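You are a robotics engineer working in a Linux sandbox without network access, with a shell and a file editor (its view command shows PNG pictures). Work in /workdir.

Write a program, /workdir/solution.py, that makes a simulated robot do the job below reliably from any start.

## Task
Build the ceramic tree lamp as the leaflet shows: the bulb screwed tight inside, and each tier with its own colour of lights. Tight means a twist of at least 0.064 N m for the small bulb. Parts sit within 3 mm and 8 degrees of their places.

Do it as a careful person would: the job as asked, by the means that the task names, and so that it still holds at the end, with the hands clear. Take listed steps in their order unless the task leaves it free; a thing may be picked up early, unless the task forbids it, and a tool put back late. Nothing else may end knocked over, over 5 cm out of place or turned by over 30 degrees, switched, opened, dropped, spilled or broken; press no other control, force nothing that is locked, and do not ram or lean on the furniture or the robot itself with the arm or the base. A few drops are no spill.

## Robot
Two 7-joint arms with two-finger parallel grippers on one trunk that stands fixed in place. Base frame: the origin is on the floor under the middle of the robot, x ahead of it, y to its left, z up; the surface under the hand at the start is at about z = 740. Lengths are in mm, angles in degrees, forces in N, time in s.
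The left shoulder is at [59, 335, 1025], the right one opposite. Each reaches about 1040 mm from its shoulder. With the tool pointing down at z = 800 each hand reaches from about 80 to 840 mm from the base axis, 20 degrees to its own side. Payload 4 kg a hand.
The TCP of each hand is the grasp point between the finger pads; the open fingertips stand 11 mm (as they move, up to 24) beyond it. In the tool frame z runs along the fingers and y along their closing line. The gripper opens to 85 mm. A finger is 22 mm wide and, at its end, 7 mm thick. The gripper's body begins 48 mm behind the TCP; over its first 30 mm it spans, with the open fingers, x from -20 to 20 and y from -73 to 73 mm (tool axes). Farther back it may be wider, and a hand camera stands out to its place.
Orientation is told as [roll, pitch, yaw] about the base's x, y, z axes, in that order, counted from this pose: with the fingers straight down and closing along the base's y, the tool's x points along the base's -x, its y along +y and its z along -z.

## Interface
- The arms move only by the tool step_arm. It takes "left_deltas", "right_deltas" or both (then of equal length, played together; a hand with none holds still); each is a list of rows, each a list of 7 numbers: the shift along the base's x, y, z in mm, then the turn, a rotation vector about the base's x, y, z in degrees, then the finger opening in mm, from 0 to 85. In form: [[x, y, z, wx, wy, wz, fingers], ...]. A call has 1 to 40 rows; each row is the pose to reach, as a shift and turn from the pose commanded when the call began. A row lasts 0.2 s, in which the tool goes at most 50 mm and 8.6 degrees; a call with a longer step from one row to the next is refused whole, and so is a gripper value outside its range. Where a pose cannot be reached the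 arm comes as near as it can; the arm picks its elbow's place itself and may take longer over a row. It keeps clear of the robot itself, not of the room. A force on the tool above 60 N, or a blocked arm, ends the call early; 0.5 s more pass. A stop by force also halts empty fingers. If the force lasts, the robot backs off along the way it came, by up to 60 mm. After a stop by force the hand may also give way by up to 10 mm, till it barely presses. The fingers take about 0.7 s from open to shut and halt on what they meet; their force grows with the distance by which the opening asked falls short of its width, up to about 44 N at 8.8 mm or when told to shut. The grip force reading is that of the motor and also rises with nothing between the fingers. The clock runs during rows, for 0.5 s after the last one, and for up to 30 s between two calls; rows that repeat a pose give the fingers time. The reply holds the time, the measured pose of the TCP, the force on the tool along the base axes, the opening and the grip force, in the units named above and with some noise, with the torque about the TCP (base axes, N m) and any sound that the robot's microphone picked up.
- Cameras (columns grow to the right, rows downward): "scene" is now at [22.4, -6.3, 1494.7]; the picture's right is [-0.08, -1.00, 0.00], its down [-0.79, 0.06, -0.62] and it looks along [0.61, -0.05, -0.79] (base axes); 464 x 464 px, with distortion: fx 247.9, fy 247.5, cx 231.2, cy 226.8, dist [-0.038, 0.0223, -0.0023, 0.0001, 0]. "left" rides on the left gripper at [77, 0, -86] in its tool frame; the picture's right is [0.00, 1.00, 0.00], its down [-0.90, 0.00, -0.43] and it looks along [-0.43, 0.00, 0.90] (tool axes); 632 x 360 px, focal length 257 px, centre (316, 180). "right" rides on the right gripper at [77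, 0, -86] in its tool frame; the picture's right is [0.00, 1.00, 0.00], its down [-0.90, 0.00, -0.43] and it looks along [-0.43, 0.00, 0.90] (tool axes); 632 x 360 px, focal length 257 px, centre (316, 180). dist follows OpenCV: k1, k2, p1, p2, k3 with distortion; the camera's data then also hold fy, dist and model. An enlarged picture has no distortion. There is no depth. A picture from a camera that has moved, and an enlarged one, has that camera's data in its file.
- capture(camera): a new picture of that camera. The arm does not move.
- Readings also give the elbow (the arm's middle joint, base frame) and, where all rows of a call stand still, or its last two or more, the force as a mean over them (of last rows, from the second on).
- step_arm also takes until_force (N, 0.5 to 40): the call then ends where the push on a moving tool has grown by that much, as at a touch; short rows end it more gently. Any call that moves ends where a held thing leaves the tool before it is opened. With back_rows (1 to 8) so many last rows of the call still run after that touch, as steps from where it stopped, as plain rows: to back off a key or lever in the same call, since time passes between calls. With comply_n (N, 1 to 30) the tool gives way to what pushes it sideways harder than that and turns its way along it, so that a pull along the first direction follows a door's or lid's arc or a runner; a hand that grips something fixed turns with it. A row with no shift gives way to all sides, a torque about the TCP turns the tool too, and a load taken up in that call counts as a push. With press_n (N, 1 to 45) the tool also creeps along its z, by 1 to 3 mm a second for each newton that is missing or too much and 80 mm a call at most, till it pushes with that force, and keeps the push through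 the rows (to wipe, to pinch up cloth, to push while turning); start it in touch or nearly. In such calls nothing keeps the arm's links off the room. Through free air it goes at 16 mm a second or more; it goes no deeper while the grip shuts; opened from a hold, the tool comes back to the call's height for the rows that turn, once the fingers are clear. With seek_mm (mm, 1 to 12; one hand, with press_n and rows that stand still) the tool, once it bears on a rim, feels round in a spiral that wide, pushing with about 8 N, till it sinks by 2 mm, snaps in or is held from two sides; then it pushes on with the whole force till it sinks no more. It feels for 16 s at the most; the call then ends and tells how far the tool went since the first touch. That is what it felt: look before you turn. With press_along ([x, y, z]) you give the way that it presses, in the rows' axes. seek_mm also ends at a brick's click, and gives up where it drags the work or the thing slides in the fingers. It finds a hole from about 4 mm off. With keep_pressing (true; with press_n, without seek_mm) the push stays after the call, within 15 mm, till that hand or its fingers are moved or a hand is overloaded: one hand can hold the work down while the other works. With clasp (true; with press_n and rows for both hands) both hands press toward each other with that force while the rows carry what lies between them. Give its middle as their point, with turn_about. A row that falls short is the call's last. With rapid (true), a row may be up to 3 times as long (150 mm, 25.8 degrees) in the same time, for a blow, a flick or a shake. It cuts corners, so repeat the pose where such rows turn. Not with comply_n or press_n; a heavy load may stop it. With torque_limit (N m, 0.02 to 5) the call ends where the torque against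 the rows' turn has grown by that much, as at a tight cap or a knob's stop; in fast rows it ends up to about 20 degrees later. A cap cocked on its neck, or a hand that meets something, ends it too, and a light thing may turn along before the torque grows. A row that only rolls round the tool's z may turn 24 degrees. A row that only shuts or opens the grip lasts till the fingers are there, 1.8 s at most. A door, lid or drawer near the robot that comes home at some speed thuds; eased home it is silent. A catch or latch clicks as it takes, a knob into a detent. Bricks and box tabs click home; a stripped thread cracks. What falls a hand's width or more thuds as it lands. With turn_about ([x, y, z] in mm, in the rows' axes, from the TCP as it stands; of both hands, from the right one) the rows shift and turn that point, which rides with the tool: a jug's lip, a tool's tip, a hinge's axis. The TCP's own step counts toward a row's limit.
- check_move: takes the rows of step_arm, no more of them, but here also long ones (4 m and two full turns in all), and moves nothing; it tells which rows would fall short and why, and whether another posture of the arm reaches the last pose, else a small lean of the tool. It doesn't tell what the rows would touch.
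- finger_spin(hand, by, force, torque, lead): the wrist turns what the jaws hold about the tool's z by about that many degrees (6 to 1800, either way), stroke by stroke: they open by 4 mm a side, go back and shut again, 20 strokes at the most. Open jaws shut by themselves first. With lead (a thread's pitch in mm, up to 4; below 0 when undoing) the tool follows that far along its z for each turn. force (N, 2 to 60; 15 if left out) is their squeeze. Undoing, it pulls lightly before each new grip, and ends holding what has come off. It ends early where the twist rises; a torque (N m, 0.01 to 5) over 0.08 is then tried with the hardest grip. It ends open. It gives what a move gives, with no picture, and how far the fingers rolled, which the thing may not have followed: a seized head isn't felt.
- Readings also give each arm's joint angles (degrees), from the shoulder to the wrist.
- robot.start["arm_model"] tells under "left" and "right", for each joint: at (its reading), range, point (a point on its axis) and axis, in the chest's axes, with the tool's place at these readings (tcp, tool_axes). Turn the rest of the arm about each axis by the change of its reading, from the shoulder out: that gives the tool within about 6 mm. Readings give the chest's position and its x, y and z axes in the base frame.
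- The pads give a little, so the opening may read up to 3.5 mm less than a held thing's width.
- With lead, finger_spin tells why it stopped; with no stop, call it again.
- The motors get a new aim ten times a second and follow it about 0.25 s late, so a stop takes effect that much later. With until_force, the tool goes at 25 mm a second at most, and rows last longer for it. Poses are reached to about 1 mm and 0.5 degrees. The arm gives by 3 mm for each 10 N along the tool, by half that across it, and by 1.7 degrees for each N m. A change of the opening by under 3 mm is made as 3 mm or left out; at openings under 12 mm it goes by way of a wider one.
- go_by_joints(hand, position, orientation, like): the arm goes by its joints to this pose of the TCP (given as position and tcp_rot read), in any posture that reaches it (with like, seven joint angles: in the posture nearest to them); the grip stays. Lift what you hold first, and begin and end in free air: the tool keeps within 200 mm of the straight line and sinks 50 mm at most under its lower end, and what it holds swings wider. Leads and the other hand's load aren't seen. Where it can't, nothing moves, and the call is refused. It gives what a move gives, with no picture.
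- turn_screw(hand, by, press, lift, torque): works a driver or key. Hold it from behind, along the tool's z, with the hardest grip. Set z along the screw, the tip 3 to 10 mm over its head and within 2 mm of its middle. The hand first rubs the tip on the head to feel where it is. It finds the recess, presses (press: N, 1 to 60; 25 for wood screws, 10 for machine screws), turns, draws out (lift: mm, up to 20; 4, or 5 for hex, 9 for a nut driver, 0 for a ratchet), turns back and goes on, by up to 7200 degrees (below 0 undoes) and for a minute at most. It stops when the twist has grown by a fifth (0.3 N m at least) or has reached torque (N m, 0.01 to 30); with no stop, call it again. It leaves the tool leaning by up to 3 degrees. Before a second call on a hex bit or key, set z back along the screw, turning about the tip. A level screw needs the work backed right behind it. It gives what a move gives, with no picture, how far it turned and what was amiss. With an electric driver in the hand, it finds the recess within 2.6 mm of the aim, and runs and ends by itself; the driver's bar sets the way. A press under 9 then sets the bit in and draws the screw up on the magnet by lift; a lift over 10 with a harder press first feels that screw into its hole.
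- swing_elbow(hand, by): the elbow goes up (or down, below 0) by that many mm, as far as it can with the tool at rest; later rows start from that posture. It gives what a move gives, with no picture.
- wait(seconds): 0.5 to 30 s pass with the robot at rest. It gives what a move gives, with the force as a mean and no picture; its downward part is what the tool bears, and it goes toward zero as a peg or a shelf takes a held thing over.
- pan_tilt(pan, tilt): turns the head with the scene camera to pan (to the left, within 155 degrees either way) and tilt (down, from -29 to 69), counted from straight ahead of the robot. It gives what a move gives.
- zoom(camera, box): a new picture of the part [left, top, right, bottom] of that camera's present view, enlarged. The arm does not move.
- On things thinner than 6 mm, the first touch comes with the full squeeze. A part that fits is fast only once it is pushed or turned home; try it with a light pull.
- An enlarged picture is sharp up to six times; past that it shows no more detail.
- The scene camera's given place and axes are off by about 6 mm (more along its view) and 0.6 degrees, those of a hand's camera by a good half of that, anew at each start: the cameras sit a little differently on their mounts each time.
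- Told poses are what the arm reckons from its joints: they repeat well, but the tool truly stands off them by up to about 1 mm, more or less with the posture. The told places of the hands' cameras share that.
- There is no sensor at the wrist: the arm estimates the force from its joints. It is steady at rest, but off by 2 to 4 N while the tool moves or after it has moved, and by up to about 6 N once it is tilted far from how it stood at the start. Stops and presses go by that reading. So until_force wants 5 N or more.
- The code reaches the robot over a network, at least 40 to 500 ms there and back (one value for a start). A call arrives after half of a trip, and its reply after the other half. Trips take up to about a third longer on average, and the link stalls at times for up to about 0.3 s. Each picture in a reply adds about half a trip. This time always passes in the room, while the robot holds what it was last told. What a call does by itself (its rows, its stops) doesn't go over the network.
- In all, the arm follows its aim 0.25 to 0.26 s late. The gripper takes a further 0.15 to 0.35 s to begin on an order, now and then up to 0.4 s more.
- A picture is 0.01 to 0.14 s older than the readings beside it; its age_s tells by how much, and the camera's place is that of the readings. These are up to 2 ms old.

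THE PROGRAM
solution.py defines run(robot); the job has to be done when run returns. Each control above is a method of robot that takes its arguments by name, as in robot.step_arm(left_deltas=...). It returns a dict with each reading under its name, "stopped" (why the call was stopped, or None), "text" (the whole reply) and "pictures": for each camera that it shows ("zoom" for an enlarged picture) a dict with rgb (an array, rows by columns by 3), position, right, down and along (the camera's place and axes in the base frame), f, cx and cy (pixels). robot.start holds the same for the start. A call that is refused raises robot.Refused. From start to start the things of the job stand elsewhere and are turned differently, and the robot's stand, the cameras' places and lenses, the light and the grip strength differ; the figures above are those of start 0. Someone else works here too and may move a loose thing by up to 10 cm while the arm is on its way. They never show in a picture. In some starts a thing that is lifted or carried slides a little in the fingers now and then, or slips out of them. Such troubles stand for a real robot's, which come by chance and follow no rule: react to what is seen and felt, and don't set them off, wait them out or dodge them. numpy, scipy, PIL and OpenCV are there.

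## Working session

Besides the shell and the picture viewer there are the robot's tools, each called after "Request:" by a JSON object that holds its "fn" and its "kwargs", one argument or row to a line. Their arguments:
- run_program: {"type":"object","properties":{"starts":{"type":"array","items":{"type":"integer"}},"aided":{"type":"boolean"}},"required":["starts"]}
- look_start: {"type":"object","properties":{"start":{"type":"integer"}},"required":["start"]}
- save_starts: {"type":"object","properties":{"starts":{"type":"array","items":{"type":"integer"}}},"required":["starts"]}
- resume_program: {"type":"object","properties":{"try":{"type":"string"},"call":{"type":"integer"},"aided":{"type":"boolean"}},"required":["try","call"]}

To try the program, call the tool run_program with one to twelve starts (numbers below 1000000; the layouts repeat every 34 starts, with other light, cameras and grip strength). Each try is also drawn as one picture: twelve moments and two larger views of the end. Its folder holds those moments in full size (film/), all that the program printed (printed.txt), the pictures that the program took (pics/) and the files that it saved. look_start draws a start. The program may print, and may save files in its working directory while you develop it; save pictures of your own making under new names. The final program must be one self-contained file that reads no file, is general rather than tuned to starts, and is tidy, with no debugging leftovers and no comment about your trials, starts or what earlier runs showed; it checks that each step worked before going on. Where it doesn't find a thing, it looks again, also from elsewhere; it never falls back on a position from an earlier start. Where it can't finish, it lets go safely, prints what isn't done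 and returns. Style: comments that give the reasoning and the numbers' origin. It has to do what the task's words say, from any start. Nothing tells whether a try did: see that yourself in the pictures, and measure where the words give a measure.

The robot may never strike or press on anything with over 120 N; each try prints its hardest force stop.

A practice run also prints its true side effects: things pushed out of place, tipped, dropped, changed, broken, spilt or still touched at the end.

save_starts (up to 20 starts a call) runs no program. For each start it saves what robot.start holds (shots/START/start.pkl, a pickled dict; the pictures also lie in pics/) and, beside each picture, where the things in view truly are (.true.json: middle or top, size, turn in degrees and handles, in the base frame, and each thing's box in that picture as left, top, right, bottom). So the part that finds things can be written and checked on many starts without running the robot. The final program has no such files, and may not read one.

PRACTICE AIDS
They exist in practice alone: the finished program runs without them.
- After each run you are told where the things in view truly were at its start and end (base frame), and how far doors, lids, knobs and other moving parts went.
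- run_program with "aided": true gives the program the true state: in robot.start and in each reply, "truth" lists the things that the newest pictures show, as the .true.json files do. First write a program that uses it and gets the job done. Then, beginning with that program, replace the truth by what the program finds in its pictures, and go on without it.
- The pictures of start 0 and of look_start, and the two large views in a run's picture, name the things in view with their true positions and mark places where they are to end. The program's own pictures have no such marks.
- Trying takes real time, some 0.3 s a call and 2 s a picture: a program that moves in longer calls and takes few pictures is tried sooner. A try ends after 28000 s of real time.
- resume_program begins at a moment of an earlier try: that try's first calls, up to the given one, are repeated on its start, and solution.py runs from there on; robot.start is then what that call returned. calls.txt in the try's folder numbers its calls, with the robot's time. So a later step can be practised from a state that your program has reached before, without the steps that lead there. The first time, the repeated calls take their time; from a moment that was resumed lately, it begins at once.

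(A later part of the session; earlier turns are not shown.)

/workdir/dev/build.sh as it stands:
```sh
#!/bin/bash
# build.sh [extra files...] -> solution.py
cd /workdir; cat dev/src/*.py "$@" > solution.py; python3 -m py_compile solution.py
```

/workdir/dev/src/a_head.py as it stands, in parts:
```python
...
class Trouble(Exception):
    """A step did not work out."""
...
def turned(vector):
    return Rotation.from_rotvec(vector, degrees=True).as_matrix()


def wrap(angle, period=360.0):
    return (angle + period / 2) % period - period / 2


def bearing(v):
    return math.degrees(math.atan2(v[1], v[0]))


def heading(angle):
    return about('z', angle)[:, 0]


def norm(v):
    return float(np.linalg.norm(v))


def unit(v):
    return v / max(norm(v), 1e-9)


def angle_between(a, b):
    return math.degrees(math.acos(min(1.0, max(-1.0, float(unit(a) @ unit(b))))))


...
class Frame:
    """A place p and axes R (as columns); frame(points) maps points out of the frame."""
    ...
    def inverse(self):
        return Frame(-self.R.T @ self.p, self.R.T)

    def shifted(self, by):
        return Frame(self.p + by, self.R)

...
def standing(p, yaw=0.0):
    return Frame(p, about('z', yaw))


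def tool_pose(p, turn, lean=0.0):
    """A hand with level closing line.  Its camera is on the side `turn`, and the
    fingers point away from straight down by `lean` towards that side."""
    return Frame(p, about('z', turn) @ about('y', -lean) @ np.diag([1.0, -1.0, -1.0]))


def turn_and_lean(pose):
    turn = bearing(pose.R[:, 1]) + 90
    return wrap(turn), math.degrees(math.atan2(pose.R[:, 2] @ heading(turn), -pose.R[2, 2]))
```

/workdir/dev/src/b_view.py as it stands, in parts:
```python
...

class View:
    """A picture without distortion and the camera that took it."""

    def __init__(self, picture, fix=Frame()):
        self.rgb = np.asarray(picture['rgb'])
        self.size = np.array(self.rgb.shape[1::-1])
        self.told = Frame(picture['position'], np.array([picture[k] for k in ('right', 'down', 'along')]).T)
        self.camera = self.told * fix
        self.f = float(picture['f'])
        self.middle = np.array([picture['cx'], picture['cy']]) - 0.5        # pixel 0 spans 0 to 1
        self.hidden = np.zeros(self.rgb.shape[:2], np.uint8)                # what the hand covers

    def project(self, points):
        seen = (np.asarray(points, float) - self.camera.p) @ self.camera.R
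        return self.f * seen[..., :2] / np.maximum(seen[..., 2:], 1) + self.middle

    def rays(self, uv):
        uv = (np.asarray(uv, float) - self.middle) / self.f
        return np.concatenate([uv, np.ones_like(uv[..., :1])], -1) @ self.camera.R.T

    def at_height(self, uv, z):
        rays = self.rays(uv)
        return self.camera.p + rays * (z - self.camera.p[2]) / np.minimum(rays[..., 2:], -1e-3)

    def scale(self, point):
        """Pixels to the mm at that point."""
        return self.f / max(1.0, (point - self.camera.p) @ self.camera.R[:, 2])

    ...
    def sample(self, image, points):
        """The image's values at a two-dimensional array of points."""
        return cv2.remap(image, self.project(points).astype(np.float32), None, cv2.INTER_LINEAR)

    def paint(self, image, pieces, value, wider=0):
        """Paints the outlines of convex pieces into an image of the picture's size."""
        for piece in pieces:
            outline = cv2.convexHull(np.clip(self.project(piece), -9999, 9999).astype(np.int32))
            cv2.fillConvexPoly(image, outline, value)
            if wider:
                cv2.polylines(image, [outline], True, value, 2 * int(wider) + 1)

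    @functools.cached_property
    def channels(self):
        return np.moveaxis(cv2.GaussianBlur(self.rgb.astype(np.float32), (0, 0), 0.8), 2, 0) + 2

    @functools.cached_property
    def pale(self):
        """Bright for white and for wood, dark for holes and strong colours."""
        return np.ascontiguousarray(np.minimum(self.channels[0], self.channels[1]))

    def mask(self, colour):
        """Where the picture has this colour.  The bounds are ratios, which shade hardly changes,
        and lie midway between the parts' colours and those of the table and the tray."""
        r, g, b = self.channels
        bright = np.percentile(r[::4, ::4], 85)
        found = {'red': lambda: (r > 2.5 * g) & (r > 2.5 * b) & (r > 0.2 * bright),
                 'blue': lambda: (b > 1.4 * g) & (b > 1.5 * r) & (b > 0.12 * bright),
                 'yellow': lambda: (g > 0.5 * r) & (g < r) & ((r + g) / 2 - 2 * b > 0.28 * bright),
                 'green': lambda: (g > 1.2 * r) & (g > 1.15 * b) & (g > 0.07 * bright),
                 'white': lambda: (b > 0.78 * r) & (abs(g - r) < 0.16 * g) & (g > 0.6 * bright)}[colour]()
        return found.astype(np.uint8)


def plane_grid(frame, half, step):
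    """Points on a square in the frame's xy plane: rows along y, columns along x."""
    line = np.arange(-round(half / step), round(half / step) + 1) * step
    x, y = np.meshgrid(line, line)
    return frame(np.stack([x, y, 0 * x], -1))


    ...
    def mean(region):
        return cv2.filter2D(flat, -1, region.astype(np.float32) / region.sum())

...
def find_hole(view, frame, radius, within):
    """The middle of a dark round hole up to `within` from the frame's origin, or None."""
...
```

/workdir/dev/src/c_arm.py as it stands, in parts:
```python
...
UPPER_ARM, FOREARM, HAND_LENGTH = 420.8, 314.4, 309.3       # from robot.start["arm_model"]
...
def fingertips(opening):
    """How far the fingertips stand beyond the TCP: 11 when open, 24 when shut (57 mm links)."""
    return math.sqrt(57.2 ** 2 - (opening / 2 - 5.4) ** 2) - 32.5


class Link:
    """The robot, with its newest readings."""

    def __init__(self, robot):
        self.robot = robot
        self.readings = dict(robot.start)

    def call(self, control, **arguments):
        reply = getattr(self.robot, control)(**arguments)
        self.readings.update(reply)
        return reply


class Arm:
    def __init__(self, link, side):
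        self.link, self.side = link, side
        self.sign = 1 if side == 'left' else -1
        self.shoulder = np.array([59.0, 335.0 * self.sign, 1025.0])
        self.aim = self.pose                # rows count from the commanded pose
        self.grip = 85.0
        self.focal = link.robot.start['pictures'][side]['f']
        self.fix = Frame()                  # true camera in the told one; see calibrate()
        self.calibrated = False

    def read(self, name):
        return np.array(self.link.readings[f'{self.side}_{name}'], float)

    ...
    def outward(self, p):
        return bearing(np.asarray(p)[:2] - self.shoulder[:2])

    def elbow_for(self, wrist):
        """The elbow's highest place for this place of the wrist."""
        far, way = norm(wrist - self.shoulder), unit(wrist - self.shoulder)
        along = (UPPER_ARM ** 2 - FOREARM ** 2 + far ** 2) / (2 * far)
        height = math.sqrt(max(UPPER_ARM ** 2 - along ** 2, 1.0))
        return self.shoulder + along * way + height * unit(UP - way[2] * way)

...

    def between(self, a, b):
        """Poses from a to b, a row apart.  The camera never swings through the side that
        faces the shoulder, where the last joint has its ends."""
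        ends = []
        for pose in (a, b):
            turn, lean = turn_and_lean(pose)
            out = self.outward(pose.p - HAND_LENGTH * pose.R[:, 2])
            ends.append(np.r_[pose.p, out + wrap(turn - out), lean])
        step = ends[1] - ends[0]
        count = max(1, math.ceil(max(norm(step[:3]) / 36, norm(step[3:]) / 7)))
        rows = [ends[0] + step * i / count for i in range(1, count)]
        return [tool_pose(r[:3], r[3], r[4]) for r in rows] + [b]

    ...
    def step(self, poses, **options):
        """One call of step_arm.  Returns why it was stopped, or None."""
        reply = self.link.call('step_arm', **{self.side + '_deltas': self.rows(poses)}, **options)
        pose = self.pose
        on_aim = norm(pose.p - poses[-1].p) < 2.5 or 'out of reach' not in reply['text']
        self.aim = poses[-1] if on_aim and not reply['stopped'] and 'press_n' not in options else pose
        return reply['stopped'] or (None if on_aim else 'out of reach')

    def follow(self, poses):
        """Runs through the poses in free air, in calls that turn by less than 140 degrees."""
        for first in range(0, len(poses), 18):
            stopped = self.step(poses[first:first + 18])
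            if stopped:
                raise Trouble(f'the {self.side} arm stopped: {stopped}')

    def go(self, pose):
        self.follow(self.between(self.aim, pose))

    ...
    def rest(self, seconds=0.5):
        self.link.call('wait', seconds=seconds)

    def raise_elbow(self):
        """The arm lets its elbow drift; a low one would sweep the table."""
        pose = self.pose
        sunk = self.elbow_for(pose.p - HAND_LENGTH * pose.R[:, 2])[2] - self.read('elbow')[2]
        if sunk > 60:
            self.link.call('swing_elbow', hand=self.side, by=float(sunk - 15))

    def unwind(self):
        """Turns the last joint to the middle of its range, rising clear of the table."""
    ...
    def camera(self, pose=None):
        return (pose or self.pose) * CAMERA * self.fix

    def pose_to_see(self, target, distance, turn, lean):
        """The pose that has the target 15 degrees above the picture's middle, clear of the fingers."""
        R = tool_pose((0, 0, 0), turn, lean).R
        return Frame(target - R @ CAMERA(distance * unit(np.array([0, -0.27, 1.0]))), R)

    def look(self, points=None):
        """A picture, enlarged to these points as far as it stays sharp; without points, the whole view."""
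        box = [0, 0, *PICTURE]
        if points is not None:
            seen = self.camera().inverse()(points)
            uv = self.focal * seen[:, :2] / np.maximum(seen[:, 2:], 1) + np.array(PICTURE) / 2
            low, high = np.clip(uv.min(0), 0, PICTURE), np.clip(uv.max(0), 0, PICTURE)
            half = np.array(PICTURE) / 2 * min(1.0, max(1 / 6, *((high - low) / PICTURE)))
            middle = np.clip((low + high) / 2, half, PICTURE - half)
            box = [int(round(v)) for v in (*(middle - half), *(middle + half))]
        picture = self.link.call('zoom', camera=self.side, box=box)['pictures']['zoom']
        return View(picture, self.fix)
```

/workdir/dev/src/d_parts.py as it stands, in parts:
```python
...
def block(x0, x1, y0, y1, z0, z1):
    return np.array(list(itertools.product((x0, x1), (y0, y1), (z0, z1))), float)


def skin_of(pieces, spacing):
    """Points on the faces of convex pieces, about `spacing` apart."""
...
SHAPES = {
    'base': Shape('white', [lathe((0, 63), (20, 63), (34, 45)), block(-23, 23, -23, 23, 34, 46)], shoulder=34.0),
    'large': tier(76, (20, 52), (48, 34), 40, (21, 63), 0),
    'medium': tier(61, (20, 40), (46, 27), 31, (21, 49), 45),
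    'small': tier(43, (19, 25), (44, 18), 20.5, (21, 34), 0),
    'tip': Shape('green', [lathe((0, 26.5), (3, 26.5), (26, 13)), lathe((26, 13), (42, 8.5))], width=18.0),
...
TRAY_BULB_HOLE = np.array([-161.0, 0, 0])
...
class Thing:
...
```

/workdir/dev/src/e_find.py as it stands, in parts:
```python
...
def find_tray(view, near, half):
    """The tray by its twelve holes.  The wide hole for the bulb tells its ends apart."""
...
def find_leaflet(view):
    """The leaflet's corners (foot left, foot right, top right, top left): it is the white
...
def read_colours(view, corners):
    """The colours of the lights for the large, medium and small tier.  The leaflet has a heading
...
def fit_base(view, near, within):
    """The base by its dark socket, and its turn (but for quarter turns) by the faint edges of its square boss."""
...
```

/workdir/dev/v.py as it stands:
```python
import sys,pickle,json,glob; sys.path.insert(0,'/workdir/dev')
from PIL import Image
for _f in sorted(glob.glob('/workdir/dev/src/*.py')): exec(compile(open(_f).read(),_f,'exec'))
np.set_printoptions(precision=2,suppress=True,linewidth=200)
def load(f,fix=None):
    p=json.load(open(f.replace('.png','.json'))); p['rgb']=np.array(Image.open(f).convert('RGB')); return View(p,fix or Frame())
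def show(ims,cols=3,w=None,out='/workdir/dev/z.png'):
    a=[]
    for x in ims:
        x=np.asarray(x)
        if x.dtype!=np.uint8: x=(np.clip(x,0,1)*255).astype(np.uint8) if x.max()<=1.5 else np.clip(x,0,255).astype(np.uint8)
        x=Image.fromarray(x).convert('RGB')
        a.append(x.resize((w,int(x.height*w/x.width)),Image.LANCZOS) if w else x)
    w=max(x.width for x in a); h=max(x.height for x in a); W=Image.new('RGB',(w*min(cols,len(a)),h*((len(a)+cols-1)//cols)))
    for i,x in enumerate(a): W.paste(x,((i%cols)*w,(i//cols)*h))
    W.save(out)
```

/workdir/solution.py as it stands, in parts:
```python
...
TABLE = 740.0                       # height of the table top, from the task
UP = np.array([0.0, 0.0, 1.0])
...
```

```bash
cd /workdir
python3 - <<'E'
p='dev/src/b_view.py'; s=open(p).read()
s=s.replace('''class View:
    """A picture without distortion and the camera that took it."""

    def __init__(self, picture, fix=Frame()):
        self.rgb = np.asarray(picture['rgb'])
''','''def white_of(rgb):
    """A camera's colour cast, from the palest pixels that are not burnt out: the leaflet and the base."""
    pixels = rgb.reshape(-1, 3).astype(np.float32)
    pixels = pixels[pixels.max(1) < 253]
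    white = pixels[pixels.min(1) >= np.percentile(pixels.min(1), 98.5)].mean(0)
    return white / white[1]


class View:
    """A picture without distortion and the camera that took it, which truly sits at `fix` in its told frame."""

    def __init__(self, picture, fix=Frame(), white=1.0):
        self.rgb, self.white = np.asarray(picture['rgb']), white
''')
s=s.replace("return np.moveaxis(cv2.GaussianBlur(self.rgb.astype(np.float32), (0, 0), 0.8), 2, 0) + 2","return np.moveaxis(cv2.GaussianBlur(self.rgb.astype(np.float32), (0, 0), 0.8) / self.white, 2, 0) + 2")
open(p,'w').write(s)

p='dev/src/c_arm.py'; s=open(p).read()
s=s.replace('''class Link:''','''@functools.cache
def hand_boxes(opening):
    """The hand as boxes in the tool frame, (low corner, high corner) each: from the task's figures and
    from pictures by the other hand.  The first six are the fingers' ends; the pads have round corners."""
    w, tip = opening / 2, fingertips(opening)
    finger = [(-11, 11, w, w + 7.5, tip - 37.5, tip - 2.5), (-8, 8, w, w + 7.5, tip - 6, tip),
              (-7.5, 7.5, w, w + 14, tip - 45, tip - 6), (-20, 20, w, w + 36, -48, tip - 39)]
    boxes = [box for x0, x1, y0, y1, z0, z1 in finger for box in ((x0, x1, y0, y1, z0, z1), (x0, x1, -y1, -y0, z0, z1))]
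    boxes += [(-20, 20, -min(73, w + 42), min(73, w + 42), -100, -48),      # body
              (-46, 46, -46, 46, -355, -85),                                # wrist
              (65, 97, -15, 15, -116, -76), (30, 70, -15, 15, -130, -95),   # camera and its bracket
              (35, 85, -47, 47, -200, -126), (-52, -30, -25, 25, -127, -83)]
    return np.array(boxes, float).reshape(-1, 3, 2).transpose(0, 2, 1)


def box_corners(boxes):
    return np.array([block(*box.T.ravel()) for box in boxes])


class Link:''')
s=s.replace('''        self.calibrated = False
''','''        self.white = None                   # the camera's colour cast, known once it is calibrated
        self.load = None                    # the thing in the fingers, with its pose in the tool frame
''')
s=s.replace('''        return View(picture, self.fix)
''','''        view = View(picture, self.fix, white_of(picture['rgb']) if self.white is None else self.white)
        fingers = box_corners(hand_boxes(round(self.opening))[:8])
        view.paint(view.hidden, self.pose(fingers), 1, wider=0.012 * view.f)
        return view
''')
open(p,'w').write(s)
E
cat > dev/src/f_room.py <<'E'

# ---------------------------------------------------------------- keeping clear

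def clearance(pose, opening, points, load=None):
    """The least gap between the hand, with its load, and the points or the table; 25 at the most.
    Behind the fingers' ends 6 more are kept, as the hand's shape is known less well there."""
    boxes = hand_boxes(round(opening))
    spare = np.where(np.arange(len(boxes)) < 6, 0, 6)
    lowest = (boxes * pose.R[2]).min(1).sum(1) + pose.p[2] - spare
    gaps = [25.0, lowest.min() - TABLE]
    local = pose.inverse()(points[points[:, 2] > lowest.min() - 25])
    local = local[np.all((local > (-83, -110, -390)) & (local < (128, 110, 50)), axis=1), None]
    if len(local):
        outside = np.maximum(np.maximum(boxes[:, 0] - local, local - boxes[:, 1]), 0)
        gaps.append((np.sqrt((outside ** 2).sum(2).min(0)) - spare).min())
    if load:
        held, shape = pose * load.pose, load.shape
        x, y, z = held.inverse()(points).T
        beside, beyond = np.hypot(x, y) - shape.radius, np.maximum(-z, z - shape.height)
        gaps.append(np.hypot(np.maximum(beside, 0), np.maximum(beyond, 0)).min())
        gaps.append((held(np.vstack(shape.pieces))[:, 2]).min() - TABLE)
    return min(gaps)


def forearm_gap(arm, pose, points):
    """The gap between the forearm, 55 in radius with its joints, and the points."""
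    wrist = pose.p - HAND_LENGTH * pose.R[:, 2]
    forearm = arm.elbow_for(wrist) - wrist
    near = points[points[:, 2] > wrist[2] - 120] - wrist
    along = np.clip(near @ forearm / (forearm @ forearm), 0, 1)
    return np.linalg.norm(near - along[:, None] * forearm, axis=1).min(initial=200) - 55


def is_free(arm, pose, points, gap, opening=None, load=None):
    return (arm.slack(pose) >= 0 and clearance(pose, arm.grip if opening is None else opening, points, load) >= gap
            and forearm_gap(arm, pose, points) >= 20)


def route(arm, goal, points):
    """A free way to the goal: up, across and down.  It is as low and straight as can be, so that a
    thing that slips out has not far to fall; else it leads by a place nearer to the shoulder."""
    start = arm.aim
    gap = min(14, *(clearance(pose, arm.grip, points, arm.load) - 2 for pose in (start, goal)))
    slack = min(0, arm.slack(start), arm.slack(goal)) - 3

    def at_level(pose, z):
        return pose.shifted(UP * max(0, z - pose.p[2]))

    def is_open(a, b):
        return all(arm.slack(pose) >= slack and clearance(pose, arm.grip, points, arm.load) >= gap
                   and forearm_gap(arm, pose, points) >= 10 for pose in arm.between(a, b, 2))

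    direct = arm.between(start, goal)
    turn, lean = turn_and_lean(direct[(len(direct) - 1) // 2])
    middle = (start.p + goal.p) / 2
    inward = heading(arm.outward(middle) + 180)
    ways = itertools.product(range(0, 360, 24), (0, 70, 150, 240))
    for rise, detour in sorted(ways, key=lambda way: way[0] + 0.6 * way[1]):
        z = min(start.p[2], goal.p[2]) + rise
        stops = [start, at_level(start, z), at_level(goal, z), goal]
        if detour:
            stops.insert(2, at_level(tool_pose(middle + detour * inward, turn, np.clip(lean, -10, 25)), z))
        legs = [(a, b) for a, b in itertools.pairwise(stops) if norm(a.p - b.p) + norm(a.R - b.R) > 1e-6]
        if all(arm.slack(stop) >= slack for stop in stops) and all(is_open(a, b) for a, b in legs):
            return [pose for a, b in legs for pose in (*arm.between(a, b), b)][:-1]
    raise Trouble(f'the {arm.side} arm has no free way')
E
python3 - <<'E'
p='/workdir/dev/src/c_arm.py'; s=open(p).read()
s=s.replace('''    def between(self, a, b):
        """Poses from a to b, a row apart.  The camera''','''    def between(self, a, b, fineness=1):
        """Poses from a to b, a row (or a part of one) apart.  The camera''')
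s=s.replace("count = max(1, math.ceil(max(norm(step[:3]) / 36, norm(step[3:]) / 7)))","count = max(1, math.ceil(fineness * max(norm(step[:3]) / 36, norm(step[3:]) / 7)))")
open(p,'w').write(s)
E
cat > dev/src/g_bench.py <<'E'

# ---------------------------------------------------------------- the bench: what is where

class Bench:
    """The robot at its table, and what it knows of the things there."""

    def __init__(self, robot):
        self.link = Link(robot)
        self.arms = [Arm(self.link, side) for side in ('left', 'right')]
        self.busy = None                    # the arm that is out over the table
        self.head_fix, self.head_white = Frame(), white_of(robot.start['pictures']['scene']['rgb'])
        self.centre = None                  # rough middle of the parts
        self.tray = self.leaflet = None
        self.backdrop = np.zeros((0, 3))    # points of the leaflet and of what stands behind it
        self.loose, self.tree = [], []

    def obstacles(self, *without):
        return np.vstack([self.backdrop] + [t.skin for t in (self.tray, *self.loose, *self.tree) if t not in without])

    # ---- moving

    def parking(self, arm):
        """Beside the table and out of the head's sight."""
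        way = bearing(self.centre) + 50 * arm.sign
        return tool_pose(arm.shoulder + 300 * heading(way) + 55 * UP, way)

    def park(self):
        arm, self.busy = self.busy, None
        if arm:
            try:
                arm.follow(route(arm, self.parking(arm), self.obstacles()))
            except Trouble:
                self.busy = arm
                raise

    def travel(self, arm, goal):
        """Only one arm is over the table at a time, so they never meet."""
        if self.busy is not arm:
            self.park()
            self.busy = arm
        arm.follow(route(arm, goal, self.obstacles()))
        arm.raise_elbow()

    # ---- the head's view

    def overview(self):
        """One large picture of the table, put together from nine enlarged ones, 330 wide each."""
        self.park()
        whole = View(self.link.call('capture', camera='scene')['pictures']['scene'])
        middle, side = whole.project(self.centre + 50 * UP), int(330 * whole.scale(self.centre))
        tiles = []
        for offset in itertools.product((0, -1, 1), repeat=2):
            corner = np.round(middle + (np.array(offset) - 0.5) * side).astype(int)
            box = [int(v) for v in (*(corner - 2), *(corner + side + 2))]
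            tiles.append(self.link.call('zoom', camera='scene', box=box)['pictures']['zoom'])
        first, width = tiles[0], len(tiles[0]['rgb'])
        margin = int(0.9 * width)
        blank = np.zeros((width + 2 * margin, width + 2 * margin, 3), np.uint8)
        large = View(dict(first, rgb=blank, cx=first['cx'] + margin, cy=first['cy'] + margin),
                     self.head_fix, self.head_white)
        for tile in map(View, tiles[::-1]):
            ratio = large.f / tile.f
            cv2.warpAffine(tile.rgb, np.c_[ratio * np.eye(2), large.middle - ratio * tile.middle],
                           tuple(large.size), large.rgb, borderMode=cv2.BORDER_TRANSPARENT)
        return large

    def get_ready(self):
        """Clears the arms out of the way, finds the table by the green parts, and surveys it."""
        view = View(self.link.robot.start['pictures']['scene'], white=self.head_white)
        r, g, b = view.channels
        green = view.at_height(np.argwhere((g > 1.45 * r) & (g > 1.15 * b) & (g > 25))[:, ::-1], TABLE + 25)
        green = green[np.hypot(*green[:, :2].T) < 1000]         # what is farther is out of reach
        if len(green) < 30:
            raise Trouble('no green parts are in sight')
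        self.centre = green.mean(0)
        for arm in self.arms:
            arm.unwind()
            arm.go(self.parking(arm))
        self.link.call('pan_tilt', pan=bearing(self.centre),
                       tilt=math.degrees(math.atan2(view.camera.p[2] - TABLE - 60, norm(self.centre[:2]))))
        view = self.overview()
        self.take_in_fixtures(view)
        self.survey(view)
        arm = min(self.arms, key=lambda arm: norm(arm.shoulder - self.centre))
        self.calibrate(arm)
        self.calibrate_head(view)
        self.take_in_fixtures(view)
        self.survey(view)

    def take_in_fixtures(self, view):
        tray, self.leaflet = find_tray(view, self.centre, 450), find_leaflet(view)
        if tray is None or self.leaflet is None:
            raise Trouble('the tray or the leaflet is not in sight')
        self.tray = Thing('tray', tray)
        self.colours = read_colours(view, self.leaflet)
        left, right = self.leaflet[:2]
        rear = standing((left + right) / 2, bearing(right - left))
        sheet = np.vstack([self.leaflet, self.leaflet + 10 * rear.R[:, 1]])
        # Jars stand behind the leaflet's line, partly hidden: that whole end of the table is kept clear of.
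        self.backdrop = np.vstack([skin_of([sheet], 12), rear(skin_of([block(-380, 380, 50, 200, 0, 130)], 20))])

    def calibrate_head(self, view):
        """The head's camera may be 20 off at the table; the tray, as the hand measured it, sets it right."""
        rough = find_tray(view, self.centre, 450)
        holes = [(find_hole(view, standing(rough(hole)), 3.0, 5), self.tray.pose(hole)) for hole in TRAY_HOLES]
        seen, true = np.array([pair for pair in holes if pair[0] is not None]).transpose(1, 0, 2)
        uv = view.project(seen)

        def misses(x):
            view.camera = view.told * Frame(x[:3], turned(x[3:]))
            return np.r_[(view.project(true) - uv).ravel() / 0.4, x / (5, 5, 8, 0.6, 0.6, 0.6)]

        x = least_squares(misses, np.zeros(6)).x
        self.head_fix = Frame(x[:3], turned(x[3:]))
        view.camera = view.told * self.head_fix

    def survey(self, view):
        pass

    # ---- the hands' cameras

    def calibrate(self, arm):
        """Finds where the hand's camera truly sits, by looking at the tray's holes from several sides."""
        target = self.tray.pose.p
        out, points = arm.outward(target), self.obstacles()
        sightings = []
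        for distance, turn, lean in CALIBRATION_VIEWS:
            poses = (arm.pose_to_see(target, distance + back, out + turn * share, lean)
                     for share in (1, 0.8, 0.6) for back in (0, 30, 60))
            pose = next((pose for pose in poses if is_free(arm, pose, points, 25)), None)
            if pose is None:
                continue
            self.travel(arm, pose)
            arm.rest()
            if arm.white is None:
                view = arm.look()
                arm.white = view.white
                self.tray.pose = find_tray(view, target, 220) or self.tray.pose
            view = arm.look(self.tray.pose(TRAY_HOLES * 1.15))
            for number, hole in enumerate(self.tray.pose(TRAY_HOLES)):
                found = find_hole(view, standing(hole), 3.0, 12)
                if found is not None:
                    sightings.append((view, number, view.project(found)))
        self.sightings = sightings
        if len({view for view, _, _ in sightings}) < 3:
            raise Trouble(f'the {arm.side} camera could not be calibrated')
        first = self.tray.pose

        def misses(x):
            fix, tray = Frame(x[:3], turned(x[3:6])), standing(first.p + x[6:9], first.yaw + x[9])
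            for view, _, _ in sightings:
                view.camera = view.told * fix
            off = [(view.project(tray(TRAY_HOLES[k])) - uv) / view.scale(tray.p) for view, k, uv in sightings]
            return np.r_[np.ravel(off) / 0.5, x[:6] / (3, 3, 5, 0.4, 0.4, 0.4)]

        x = least_squares(misses, np.zeros(10), loss='soft_l1').x
        arm.fix, self.tray.pose = Frame(x[:3], turned(x[3:6])), standing(first.p + x[6:9], first.yaw + x[9])
        print('calibration', arm.side, x.round(2), self.tray.pose.p.round(2), len(sightings), np.std(misses(x)[:-6]) * 0.5)


# Distance from the tray, turn from the arm's outward way, and lean: a wide spread of all three.
CALIBRATION_VIEWS = ((300, 0, 10), (200, -110, 0), (190, -45, 25), (160, 0, -5), (200, 0, 40), (190, 45, 25), (200, 110, 0))
E
cat > dev/e8.py <<'E'

def dump(v):
    return dict(rgb=v.rgb,position=v.told.p,right=v.told.R[:,0],down=v.told.R[:,1],along=v.told.R[:,2],f=v.f,cx=v.middle[0]+.5,cy=v.middle[1]+.5)
def run(robot):
    import sys,pickle; sys.stdout=open('log.txt','w',buffering=1)
    B=Bench(robot); T=robot.start['truth']; T=T['things'] if isinstance(T,dict) else T
    B.loose=[Thing(k,standing((*t['centre'][:2],740),t['yaw'])) for t in T for k in [t['name'].split()[0].replace('lamp','base')] if k in TIERS+('base',)]
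    B.get_ready(); arm=B.busy; out=dict(sight=[(id(v),dump(v),k,uv) for v,k,uv in B.sightings],fix=(arm.fix.p,arm.fix.R),white=arm.white,tray=(B.tray.pose.p,B.tray.pose.R),views=[])
    for t in B.loose:
        for d,turn,lean in ((240,0,10),(230,-80,0),(230,80,0),(230,0,45),(230,0,-15),(250,20,65),(250,-40,35)):
            pose=arm.pose_to_see(t.middle,d,arm.outward(t.middle)+turn,lean)
            if is_free(arm,pose,B.obstacles(),20):
                try: B.travel(arm,pose)
                except Trouble as e: print(e); continue
                arm.rest(); out['views'].append((t.kind,t.pose.p,t.pose.yaw,dump(arm.look(t.skin))))
    pickle.dump(out,open('views.pkl','wb'))
E
dev/build.sh dev/e8.py
```

```text
(no output)
```

Request:
{"fn": "run_program", "kwargs": {
  "starts": [9,11],
  "aided": true
}}

```text
start 9: the program ran to its end; ended at 143 s after 96 calls; force stops 0; side effects: none; picture: runs/015_start9/film.png
truly, at the start (base frame, mm): lamp base middle [605.0, -112.0, 763.0], turned -130.0 degrees; large tree tier middle [776.0, -4.0, 770.0], turned -140.0 degrees; red twist light middle [654.0, 146.0, 758.0], turned -139.0 degrees; red twist light middle [631.0, -253.0, 758.0], turned 46.0 degrees; red twist light middle [395.0, -200.0, 758.0], turned -83.0 degrees; medium tree tier middle [506.0, -254.0, 769.0], turned -134.0 degrees; yellow twist light middle [442.0, 6.0, 758.0], turned 162.0 degrees; yellow twist light middle [477.0, 39.0, 758.0], turned -104.0 degrees; yellow twist light middle [383.0, -40.0, 758.0], turned -44.0 degrees; yellow twist light middle [828.0, 94.0, 758.0], turned 140.0 degrees; small tree tier middle [374.0, -302.0, 768.0], turned -131.0 degrees; blue twist light middle [668.0, 216.0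, 758.0], turned -59.0 degrees; blue twist light middle [507.0, 80.0, 758.0], turned -29.0 degrees; tree tip middle [710.0, 121.0, 761.0], turned -145.0 degrees; star middle [403.0, -130.0, 774.0], turned -135.0 degrees; small bulb middle [750.0, -164.0, 751.0], turned -135.0 degrees
truly, at the end (base frame, mm): lamp base middle [605.0, -112.0, 763.0], turned -130.0 degrees; large tree tier middle [776.0, -4.0, 770.0], turned -140.0 degrees; red twist light middle [654.0, 146.0, 758.0], turned -139.0 degrees; red twist light middle [631.0, -253.0, 758.0], turned 46.0 degrees; red twist light middle [395.0, -200.0, 758.0], turned -83.0 degrees; medium tree tier middle [506.0, -254.0, 769.0], turned -134.0 degrees; yellow twist light middle [442.0, 6.0, 758.0], turned 162.0 degrees; yellow twist light middle [477.0, 39.0, 758.0], turned -104.0 degrees; yellow twist light middle [383.0, -40.0, 758.0], turned -44.0 degrees; yellow twist light middle [828.0, 94.0, 758.0], turned 140.0 degrees; small tree tier middle [374.0, -302.0, 768.0], turned -131.0 degrees; blue twist light middle [668.0, 216.0, 758.0], turned -59.0 degrees; blue twist light middle [507.0, 80.0, 758.0], turned -29.0 degrees; tree tip middle [710.0, 121.0, 761.0], turned -145.0 degrees; star middle [403.0, -130.0, 774.0], turned -135.0 degrees; small bulb middle [750.0, -164.0, 751.0], turned -135.0 degrees

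start 11: the program crashed; ended at 25 s after 17 calls; force stops 0; side effects: none; picture: runs/015_start11/film.png
truly, at the start (base frame, mm): lamp base middle [468.0, 267.0, 763.0], turned -92.0 degrees; large tree tier middle [523.0, 443.0, 770.0], turned -86.0 degrees; red twist light middle [466.0, 553.0, 758.0], turned 128.0 degrees; red twist light middle [597.0, 262.0, 758.0], turned 147.0 degrees; red twist light middle [258.0, 43.0, 758.0], turned -44.0 degrees; medium tree tier middle [497.0, 101.0, 769.0], turned -6.0 degrees; yellow twist light middle [398.0, 373.0, 758.0], turned -103.0 degrees; yellow twist light middle [247.0, 88.0, 758.0], turned 113.0 degrees; yellow twist light middle [255.0, 200.0, 758.0], turned 90.0 degrees; small tree tier middle [351.0, -4.0, 768.0], turned -84.0 degrees; blue twist light middle [261.0, 480.0, 758.0], turned 116.0 degrees; blue twist light middle [290.0, -85.0, 758.0], turned 28.0 degrees; blue twist light middle [584.0, 213.0, 758.0], turned -156.0 degrees; blue twist light middle [439.0, -11.0, 758.0], turned -90.0 degrees; tree tip middle [374.0, 565.0, 761.0], turned 11.0 degrees; star middle [327.0, 93.0, 774.0], turned -90.0 degrees
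truly, at the end (base frame, mm): lamp base middle [468.0, 267.0, 763.0], turned -92.0 degrees; large tree tier middle [523.0, 443.0, 770.0], turned -86.0 degrees; red twist light middle [466.0, 553.0, 758.0], turned 128.0 degrees; red twist light middle [597.0, 262.0, 758.0], turned 147.0 degrees; red twist light middle [258.0, 43.0, 758.0], turned -44.0 degrees; medium tree tier middle [497.0, 101.0, 769.0], turned -6.0 degrees; yellow twist light middle [398.0, 373.0, 758.0], turned -103.0 degrees; yellow twist light middle [247.0, 88.0, 758.0], turned 113.0 degrees; yellow twist light middle [255.0, 200.0, 758.0], turned 90.0 degrees; small tree tier middle [351.0, -4.0, 768.0], turned -84.0 degrees; blue twist light middle [290.0, -85.0, 758.0], turned 28.0 degrees; blue twist light middle [584.0, 213.0, 758.0], turned -156.0 degrees; blue twist light middle [439.0, -11.0, 758.0], turned -90.0 degrees; tree tip middle [374.0, 565.0, 761.0], turned 11.0 degrees; star middle [327.0, 93.0, 774.0], turned -90.0 degrees; small bulb middle [353.0, 486.0, 751.0], turned 164.0 degrees
Traceback (most recent call last):
  File "solution.py", line 957, in run
    B.get_ready(); arm=B.busy; out=dict(sight=[(id(v),dump(v),k,uv) for v,k,uv in B.sightings],fix=(arm.fix.p,arm.fix.R),white=arm.white,tray=(B.tray.pose.p,B.tray.pose.R),views=[])
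    ~~~~~~~~~~~^^
  File "solution.py", line 872, in get_ready
    self.calibrate(arm)
    ~~~~~~~~~~~~~~^^^^^
  File "solution.py", line 920, in calibrate
    self.travel(arm, pose)
    ~~~~~~~~~~~^^^^^^^^^^^
  File "solution.py", line 828, in travel
    arm.follow(route(arm, goal, self.obstacles()))
               ~~~~~^^^^^^^^^^^^^^^^^^^^^^^^^^^^^
  File "solution.py", line 787, in route
    raise Trouble(f'the {arm.side} arm has no free way')
<run_path>.Trouble: the left arm has no free way
```

```bash
cd /workdir; cat runs/013_start*/log.txt
```

```text
cat: 'runs/013_start*/log.txt': No such file or directory
```

```bash
cd /workdir; cat runs/015_start9/log.txt; wc -l solution.py; cat > dev/t7.py <<'E'
from v import *
D=pickle.load(open('runs/015_start9/views.pkl','rb')); tray=Frame(*D['tray'])
V={}; S=[(V.setdefault(i,View(d)),k,uv) for i,d,k,uv in D['sight']]
f0={v:v.f for v in V.values()}
def mis(x,free):
    fix=Frame(x[:3],turned(x[3:6])); T=standing(tray.p+x[6:9],tray.yaw+x[9])
    for v in V.values(): v.camera=v.told*fix; v.f=f0[v]*(1+x[12]*free[1])
    H=TRAY_HOLES*(1+x[10]*free[0],1+x[11]*free[0],1)
    return np.r_[np.ravel([(v.project(T(H[k]))-uv)/v.scale(T.p) for v,k,uv in S]),x*1e-3]
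for free in((0,0),(1,0),(1,1)):
    x=least_squares(mis,np.zeros(13),args=(free,)).x; r=mis(x,free)[:-13].reshape(-1,2); print(x[:10],x[10:12]*43+43,round(x[12],4),tray.p+x[6:9],r.std().round(3))
for v in V.values():
    q=r[[s[0] is v for s in S]]; print(len(q),q.mean(0),q.std(0))
E
python3 dev/t7.py
```

```text
calibration right [-2.75 -3.17  1.43 -0.14  0.03  0.08  0.28  3.38  2.29 -0.07] [487.21 -46.21 759.29] 56 0.07281076184033829
965 solution.py
[-2.76 -3.23  1.43 -0.15 -0.05  0.41 -1.63  0.18  2.28 -0.34] [43. 43.] 0.0 [487.06 -46.05 759.28] 0.07
[-2.76 -3.22  1.38 -0.15 -0.05  0.41 -1.64  0.17  2.28 -0.34] [43.01 43.01] 0.0 [487.05 -46.06 759.28] 0.07
[-2.76 -3.23  1.51 -0.19 -0.04  0.37 -1.7   0.08  2.3  -0.3 ] [43.14 43.13] -0.004 [486.99 -46.15 759.3 ] 0.067
10 [-0.03  0.03] [0.03 0.05]
9 [-0.05 -0.04] [0.04 0.04]
9 [-0.03 -0.05] [0.06 0.03]
8 [-0.01  0.09] [0.05 0.05]
10 [0.06 0.04] [0.04 0.07]
10 [ 0.06 -0.08] [0.04 0.02]
```

```bash
cd /workdir; cat > dev/t7.py <<'E'
from v import *
D=pickle.load(open('runs/015_start9/views.pkl','rb')); fix=Frame(*D['fix'])
W={}
for k,p,yaw,d in D['views']: W.setdefault(k,(standing(p,yaw),[]))[1].append(View(d,fix,D['white']))
def tri(obs):
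    A=np.zeros((3,3)); b=np.zeros(3)
    for v,uv in obs:
        d=unit(v.rays(uv)); M=np.eye(3)-np.outer(d,d); A+=M; b+=M@v.camera.p
    p=np.linalg.solve(A,b); return p,np.mean([norm(v.project(p)-uv)/v.scale(p) for v,uv in obs])
ims=[]; P={}
for k,(F,vs) in W.items():
    print(k,len(vs),F.p,F.yaw)
    if k=='base':
        obs=[(v,v.project(h)) for v in vs for h in [find_hole(v,standing(F.p+46*UP),10,15)] if h is not None]; p,e=tri(obs); print(p,e,len(obs),[round(fit_base(v,F,15).yaw,1) for v in vs]); P[k]=standing((*p[:2],741),fit_base(vs[0],F,15).yaw); continue
    S=[]
    for s in F(SHAPES[k].sockets):
        g=s
        for it in range(2):
            obs=[(v,v.project(h)) for v in vs for h in [find_hole(v,standing(g),2.8,(14,3)[it])] if h is not None and angle_between(v.camera.p-g,UP)<40]
            g,e=tri(obs)
        print('  ',g,round(e,2),len(obs)); S.append(g)
    S=np.array(S); c=S.mean(0); yaw=bearing(S[0]-S[2])-bearing(SHAPES[k].sockets[0]); print(c,np.hypot(*(S-c)[:,:2].T),yaw); P[k]=standing((*c[:2],741),yaw)
# side views, rectified on the vertical plane through the axis
for k,(F,vs) in W.items():
    v=max(vs,key=lambda v:angle_between(v.camera.p-F.p,UP)); F=P[k]; a=bearing(v.camera.p-F.p)
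    side=Frame(F.p+30*UP,np.array([heading(a+90),-UP,heading(a)]).T); im=v.sample(v.rgb,plane_grid(side,85,0.25))[140:560].copy()
    im[::40]=im[::40]//2+100; im[:,20::40]=im[:,20::40]//2+100; ims.append(im); print(k,round(angle_between(v.camera.p-F.p,UP)),wrap(a-F.yaw,90))
show(ims,2)
pickle.dump({k:(f.p,f.yaw) for k,f in P.items()},open('dev/P9.pkl','wb'))
E
python3 dev/t7.py
```

```text
base 5 [ 605. -112.  740.] -130.0
[ 604.75 -112.14  786.77] 0.1325693486170009 5 [-130.2, -130.2, -130.3, -130.2, -130.5]
large 2 [776.  -4. 740.] -140.0
   [721.9  -49.16 759.92] 0.06 2
   [820.57 -58.16 759.88] 0.02 2
   [829.68  40.51 759.89] 0.02 2
   [730.94  49.55 759.82] 0.02 2
[775.77  -4.31 759.88] [70.09 70.05 70.11 70.08] -140.2408804504491
medium 5 [ 506. -254.  740.] -134.0
   [ 507.06 -306.08  760.14] 0.14 5
   [ 558.41 -253.38  760.24] 0.12 5
   [ 505.68 -202.03  760.03] 0.14 5
   [ 454.32 -254.77  760.12] 0.11 5
[ 506.37 -254.06  760.13] [52.02 52.05 52.04 52.06] -134.24355213071308
small 6 [ 374. -302.  740.] -131.0
   [ 350.67 -329.3   761.14] 0.14 4
   [ 401.34 -325.94  761.15] 0.14 4
   [ 397.97 -275.25  761.17] 0.14 4
   [ 347.27 -278.63  761.04] 0.13 4
[ 374.31 -302.28  761.12] [35.91 35.92 35.92 35.93] -131.194650679864
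base 24 -26.052959607027333
large 21 33.10987101520959
medium 23 -34.03539576977511
small 57 -28.365061284089364
```

View /workdir/dev/z.png

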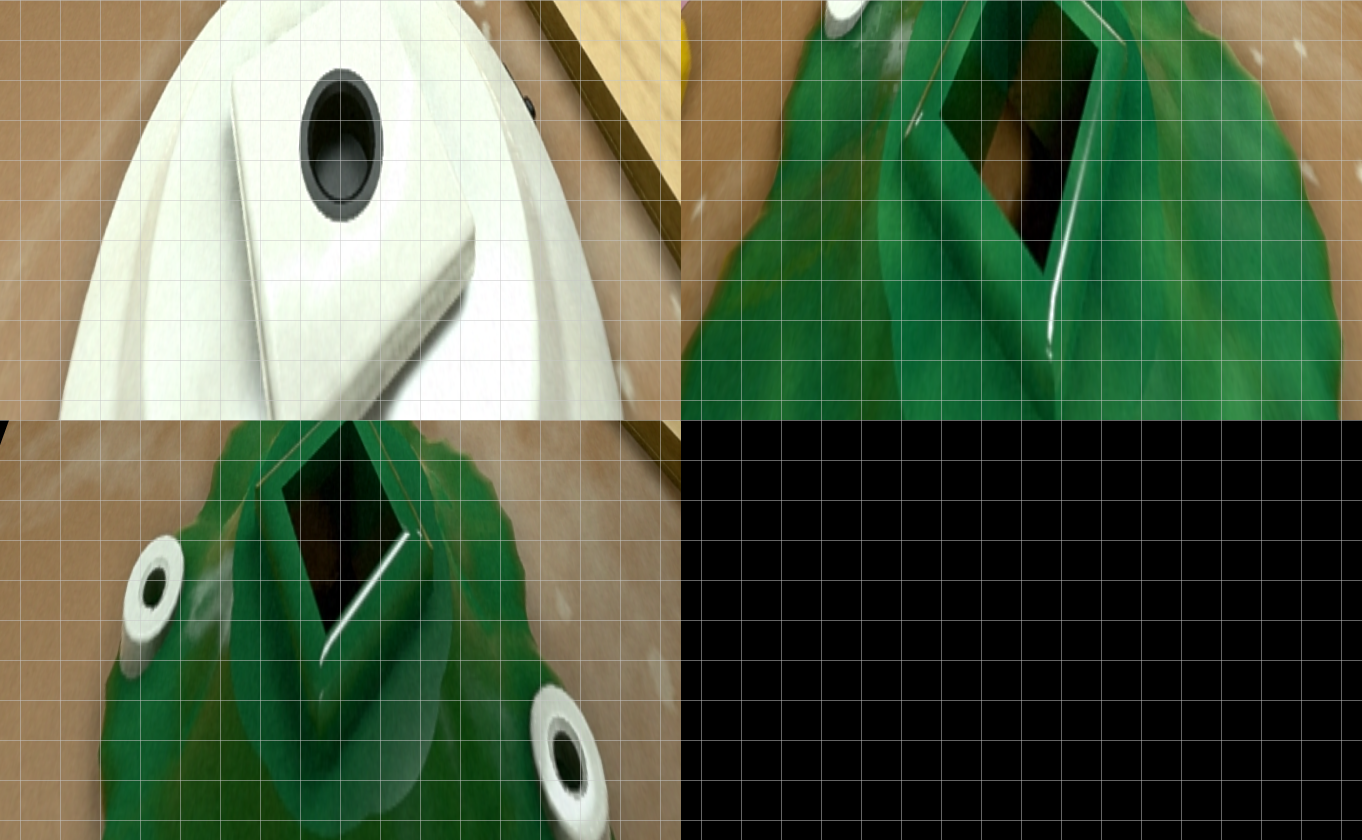

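```bash
cd /workdir; python3 - <<'E'
p='/workdir/dev/src/d_parts.py'; s=open(p).read()
s=s.replace("40, (21, 63), 0)","40, (20, 70), 0)").replace("31, (21, 49), 45)","31, (20.3, 52), 45)").replace("20.5, (21, 34), 0)","20.5, (21.3, 36), 0)")
open(p,'w').write(s)
E
cat >> dev/v.py <<'E'
def overlay(v,pieces,im=None,col=(255,0,255)):
    im=v.rgb.copy() if im is None else im
    for pc in pieces: cv2.polylines(im,[cv2.convexHull((v.project(pc)*16).astype(np.int32))],True,col,1,cv2.LINE_AA,4)
    return im
E
cat > dev/t8.py <<'E'
from v import *
D=pickle.load(open('runs/015_start9/views.pkl','rb')); fix=Frame(*D['fix']); P=pickle.load(open('dev/P9.pkl','rb'))
W={}
for k,p,yaw,d in D['views']: W.setdefault(k,[]).append(View(d,fix,D['white']))
ims=[]
for k,vs in W.items():
    F=standing(*P[k]); v=max(vs,key=lambda v:angle_between(v.camera.p-F.p,UP)); ims.append(overlay(v,Thing(k,F).pieces)[:,116:516])
for k,vs in W.items():
    F=standing(*P[k]); v=min(vs,key=lambda v:angle_between(v.camera.p-F.p,UP)); im=v.sample(v.rgb,plane_grid(F.shifted(UP*SHAPES[k].height),40,0.2)).copy()
    im[::25]=im[::25]//2+60; im[:,::25]=im[:,::25]//2+60; ims.append(im)
v=View(D['sight'][0][1],fix); T=Frame(*D['tray'])
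show(ims,4)
o=View(pickle.load(open('runs/012_start9/over.pkl','rb'))); T=find_tray(o,T.p,300); im=o.sample(o.rgb,plane_grid(T,220,0.4))[400:700].copy(); im[::50]=im[::50]//2; im[:,::50]=im[:,::50]//2
show([im],1,out='dev/z2.png')
print(T.inverse()(find_hole(o,standing(T(TRAY_BULB_HOLE)),7,12)), Frame(*D['tray']).inverse()([403,-130,760]))
E
python3 dev/t8.py
```

```text
[-158.11   -0.02    0.  ] [119.83  -0.99   3.  ]
```

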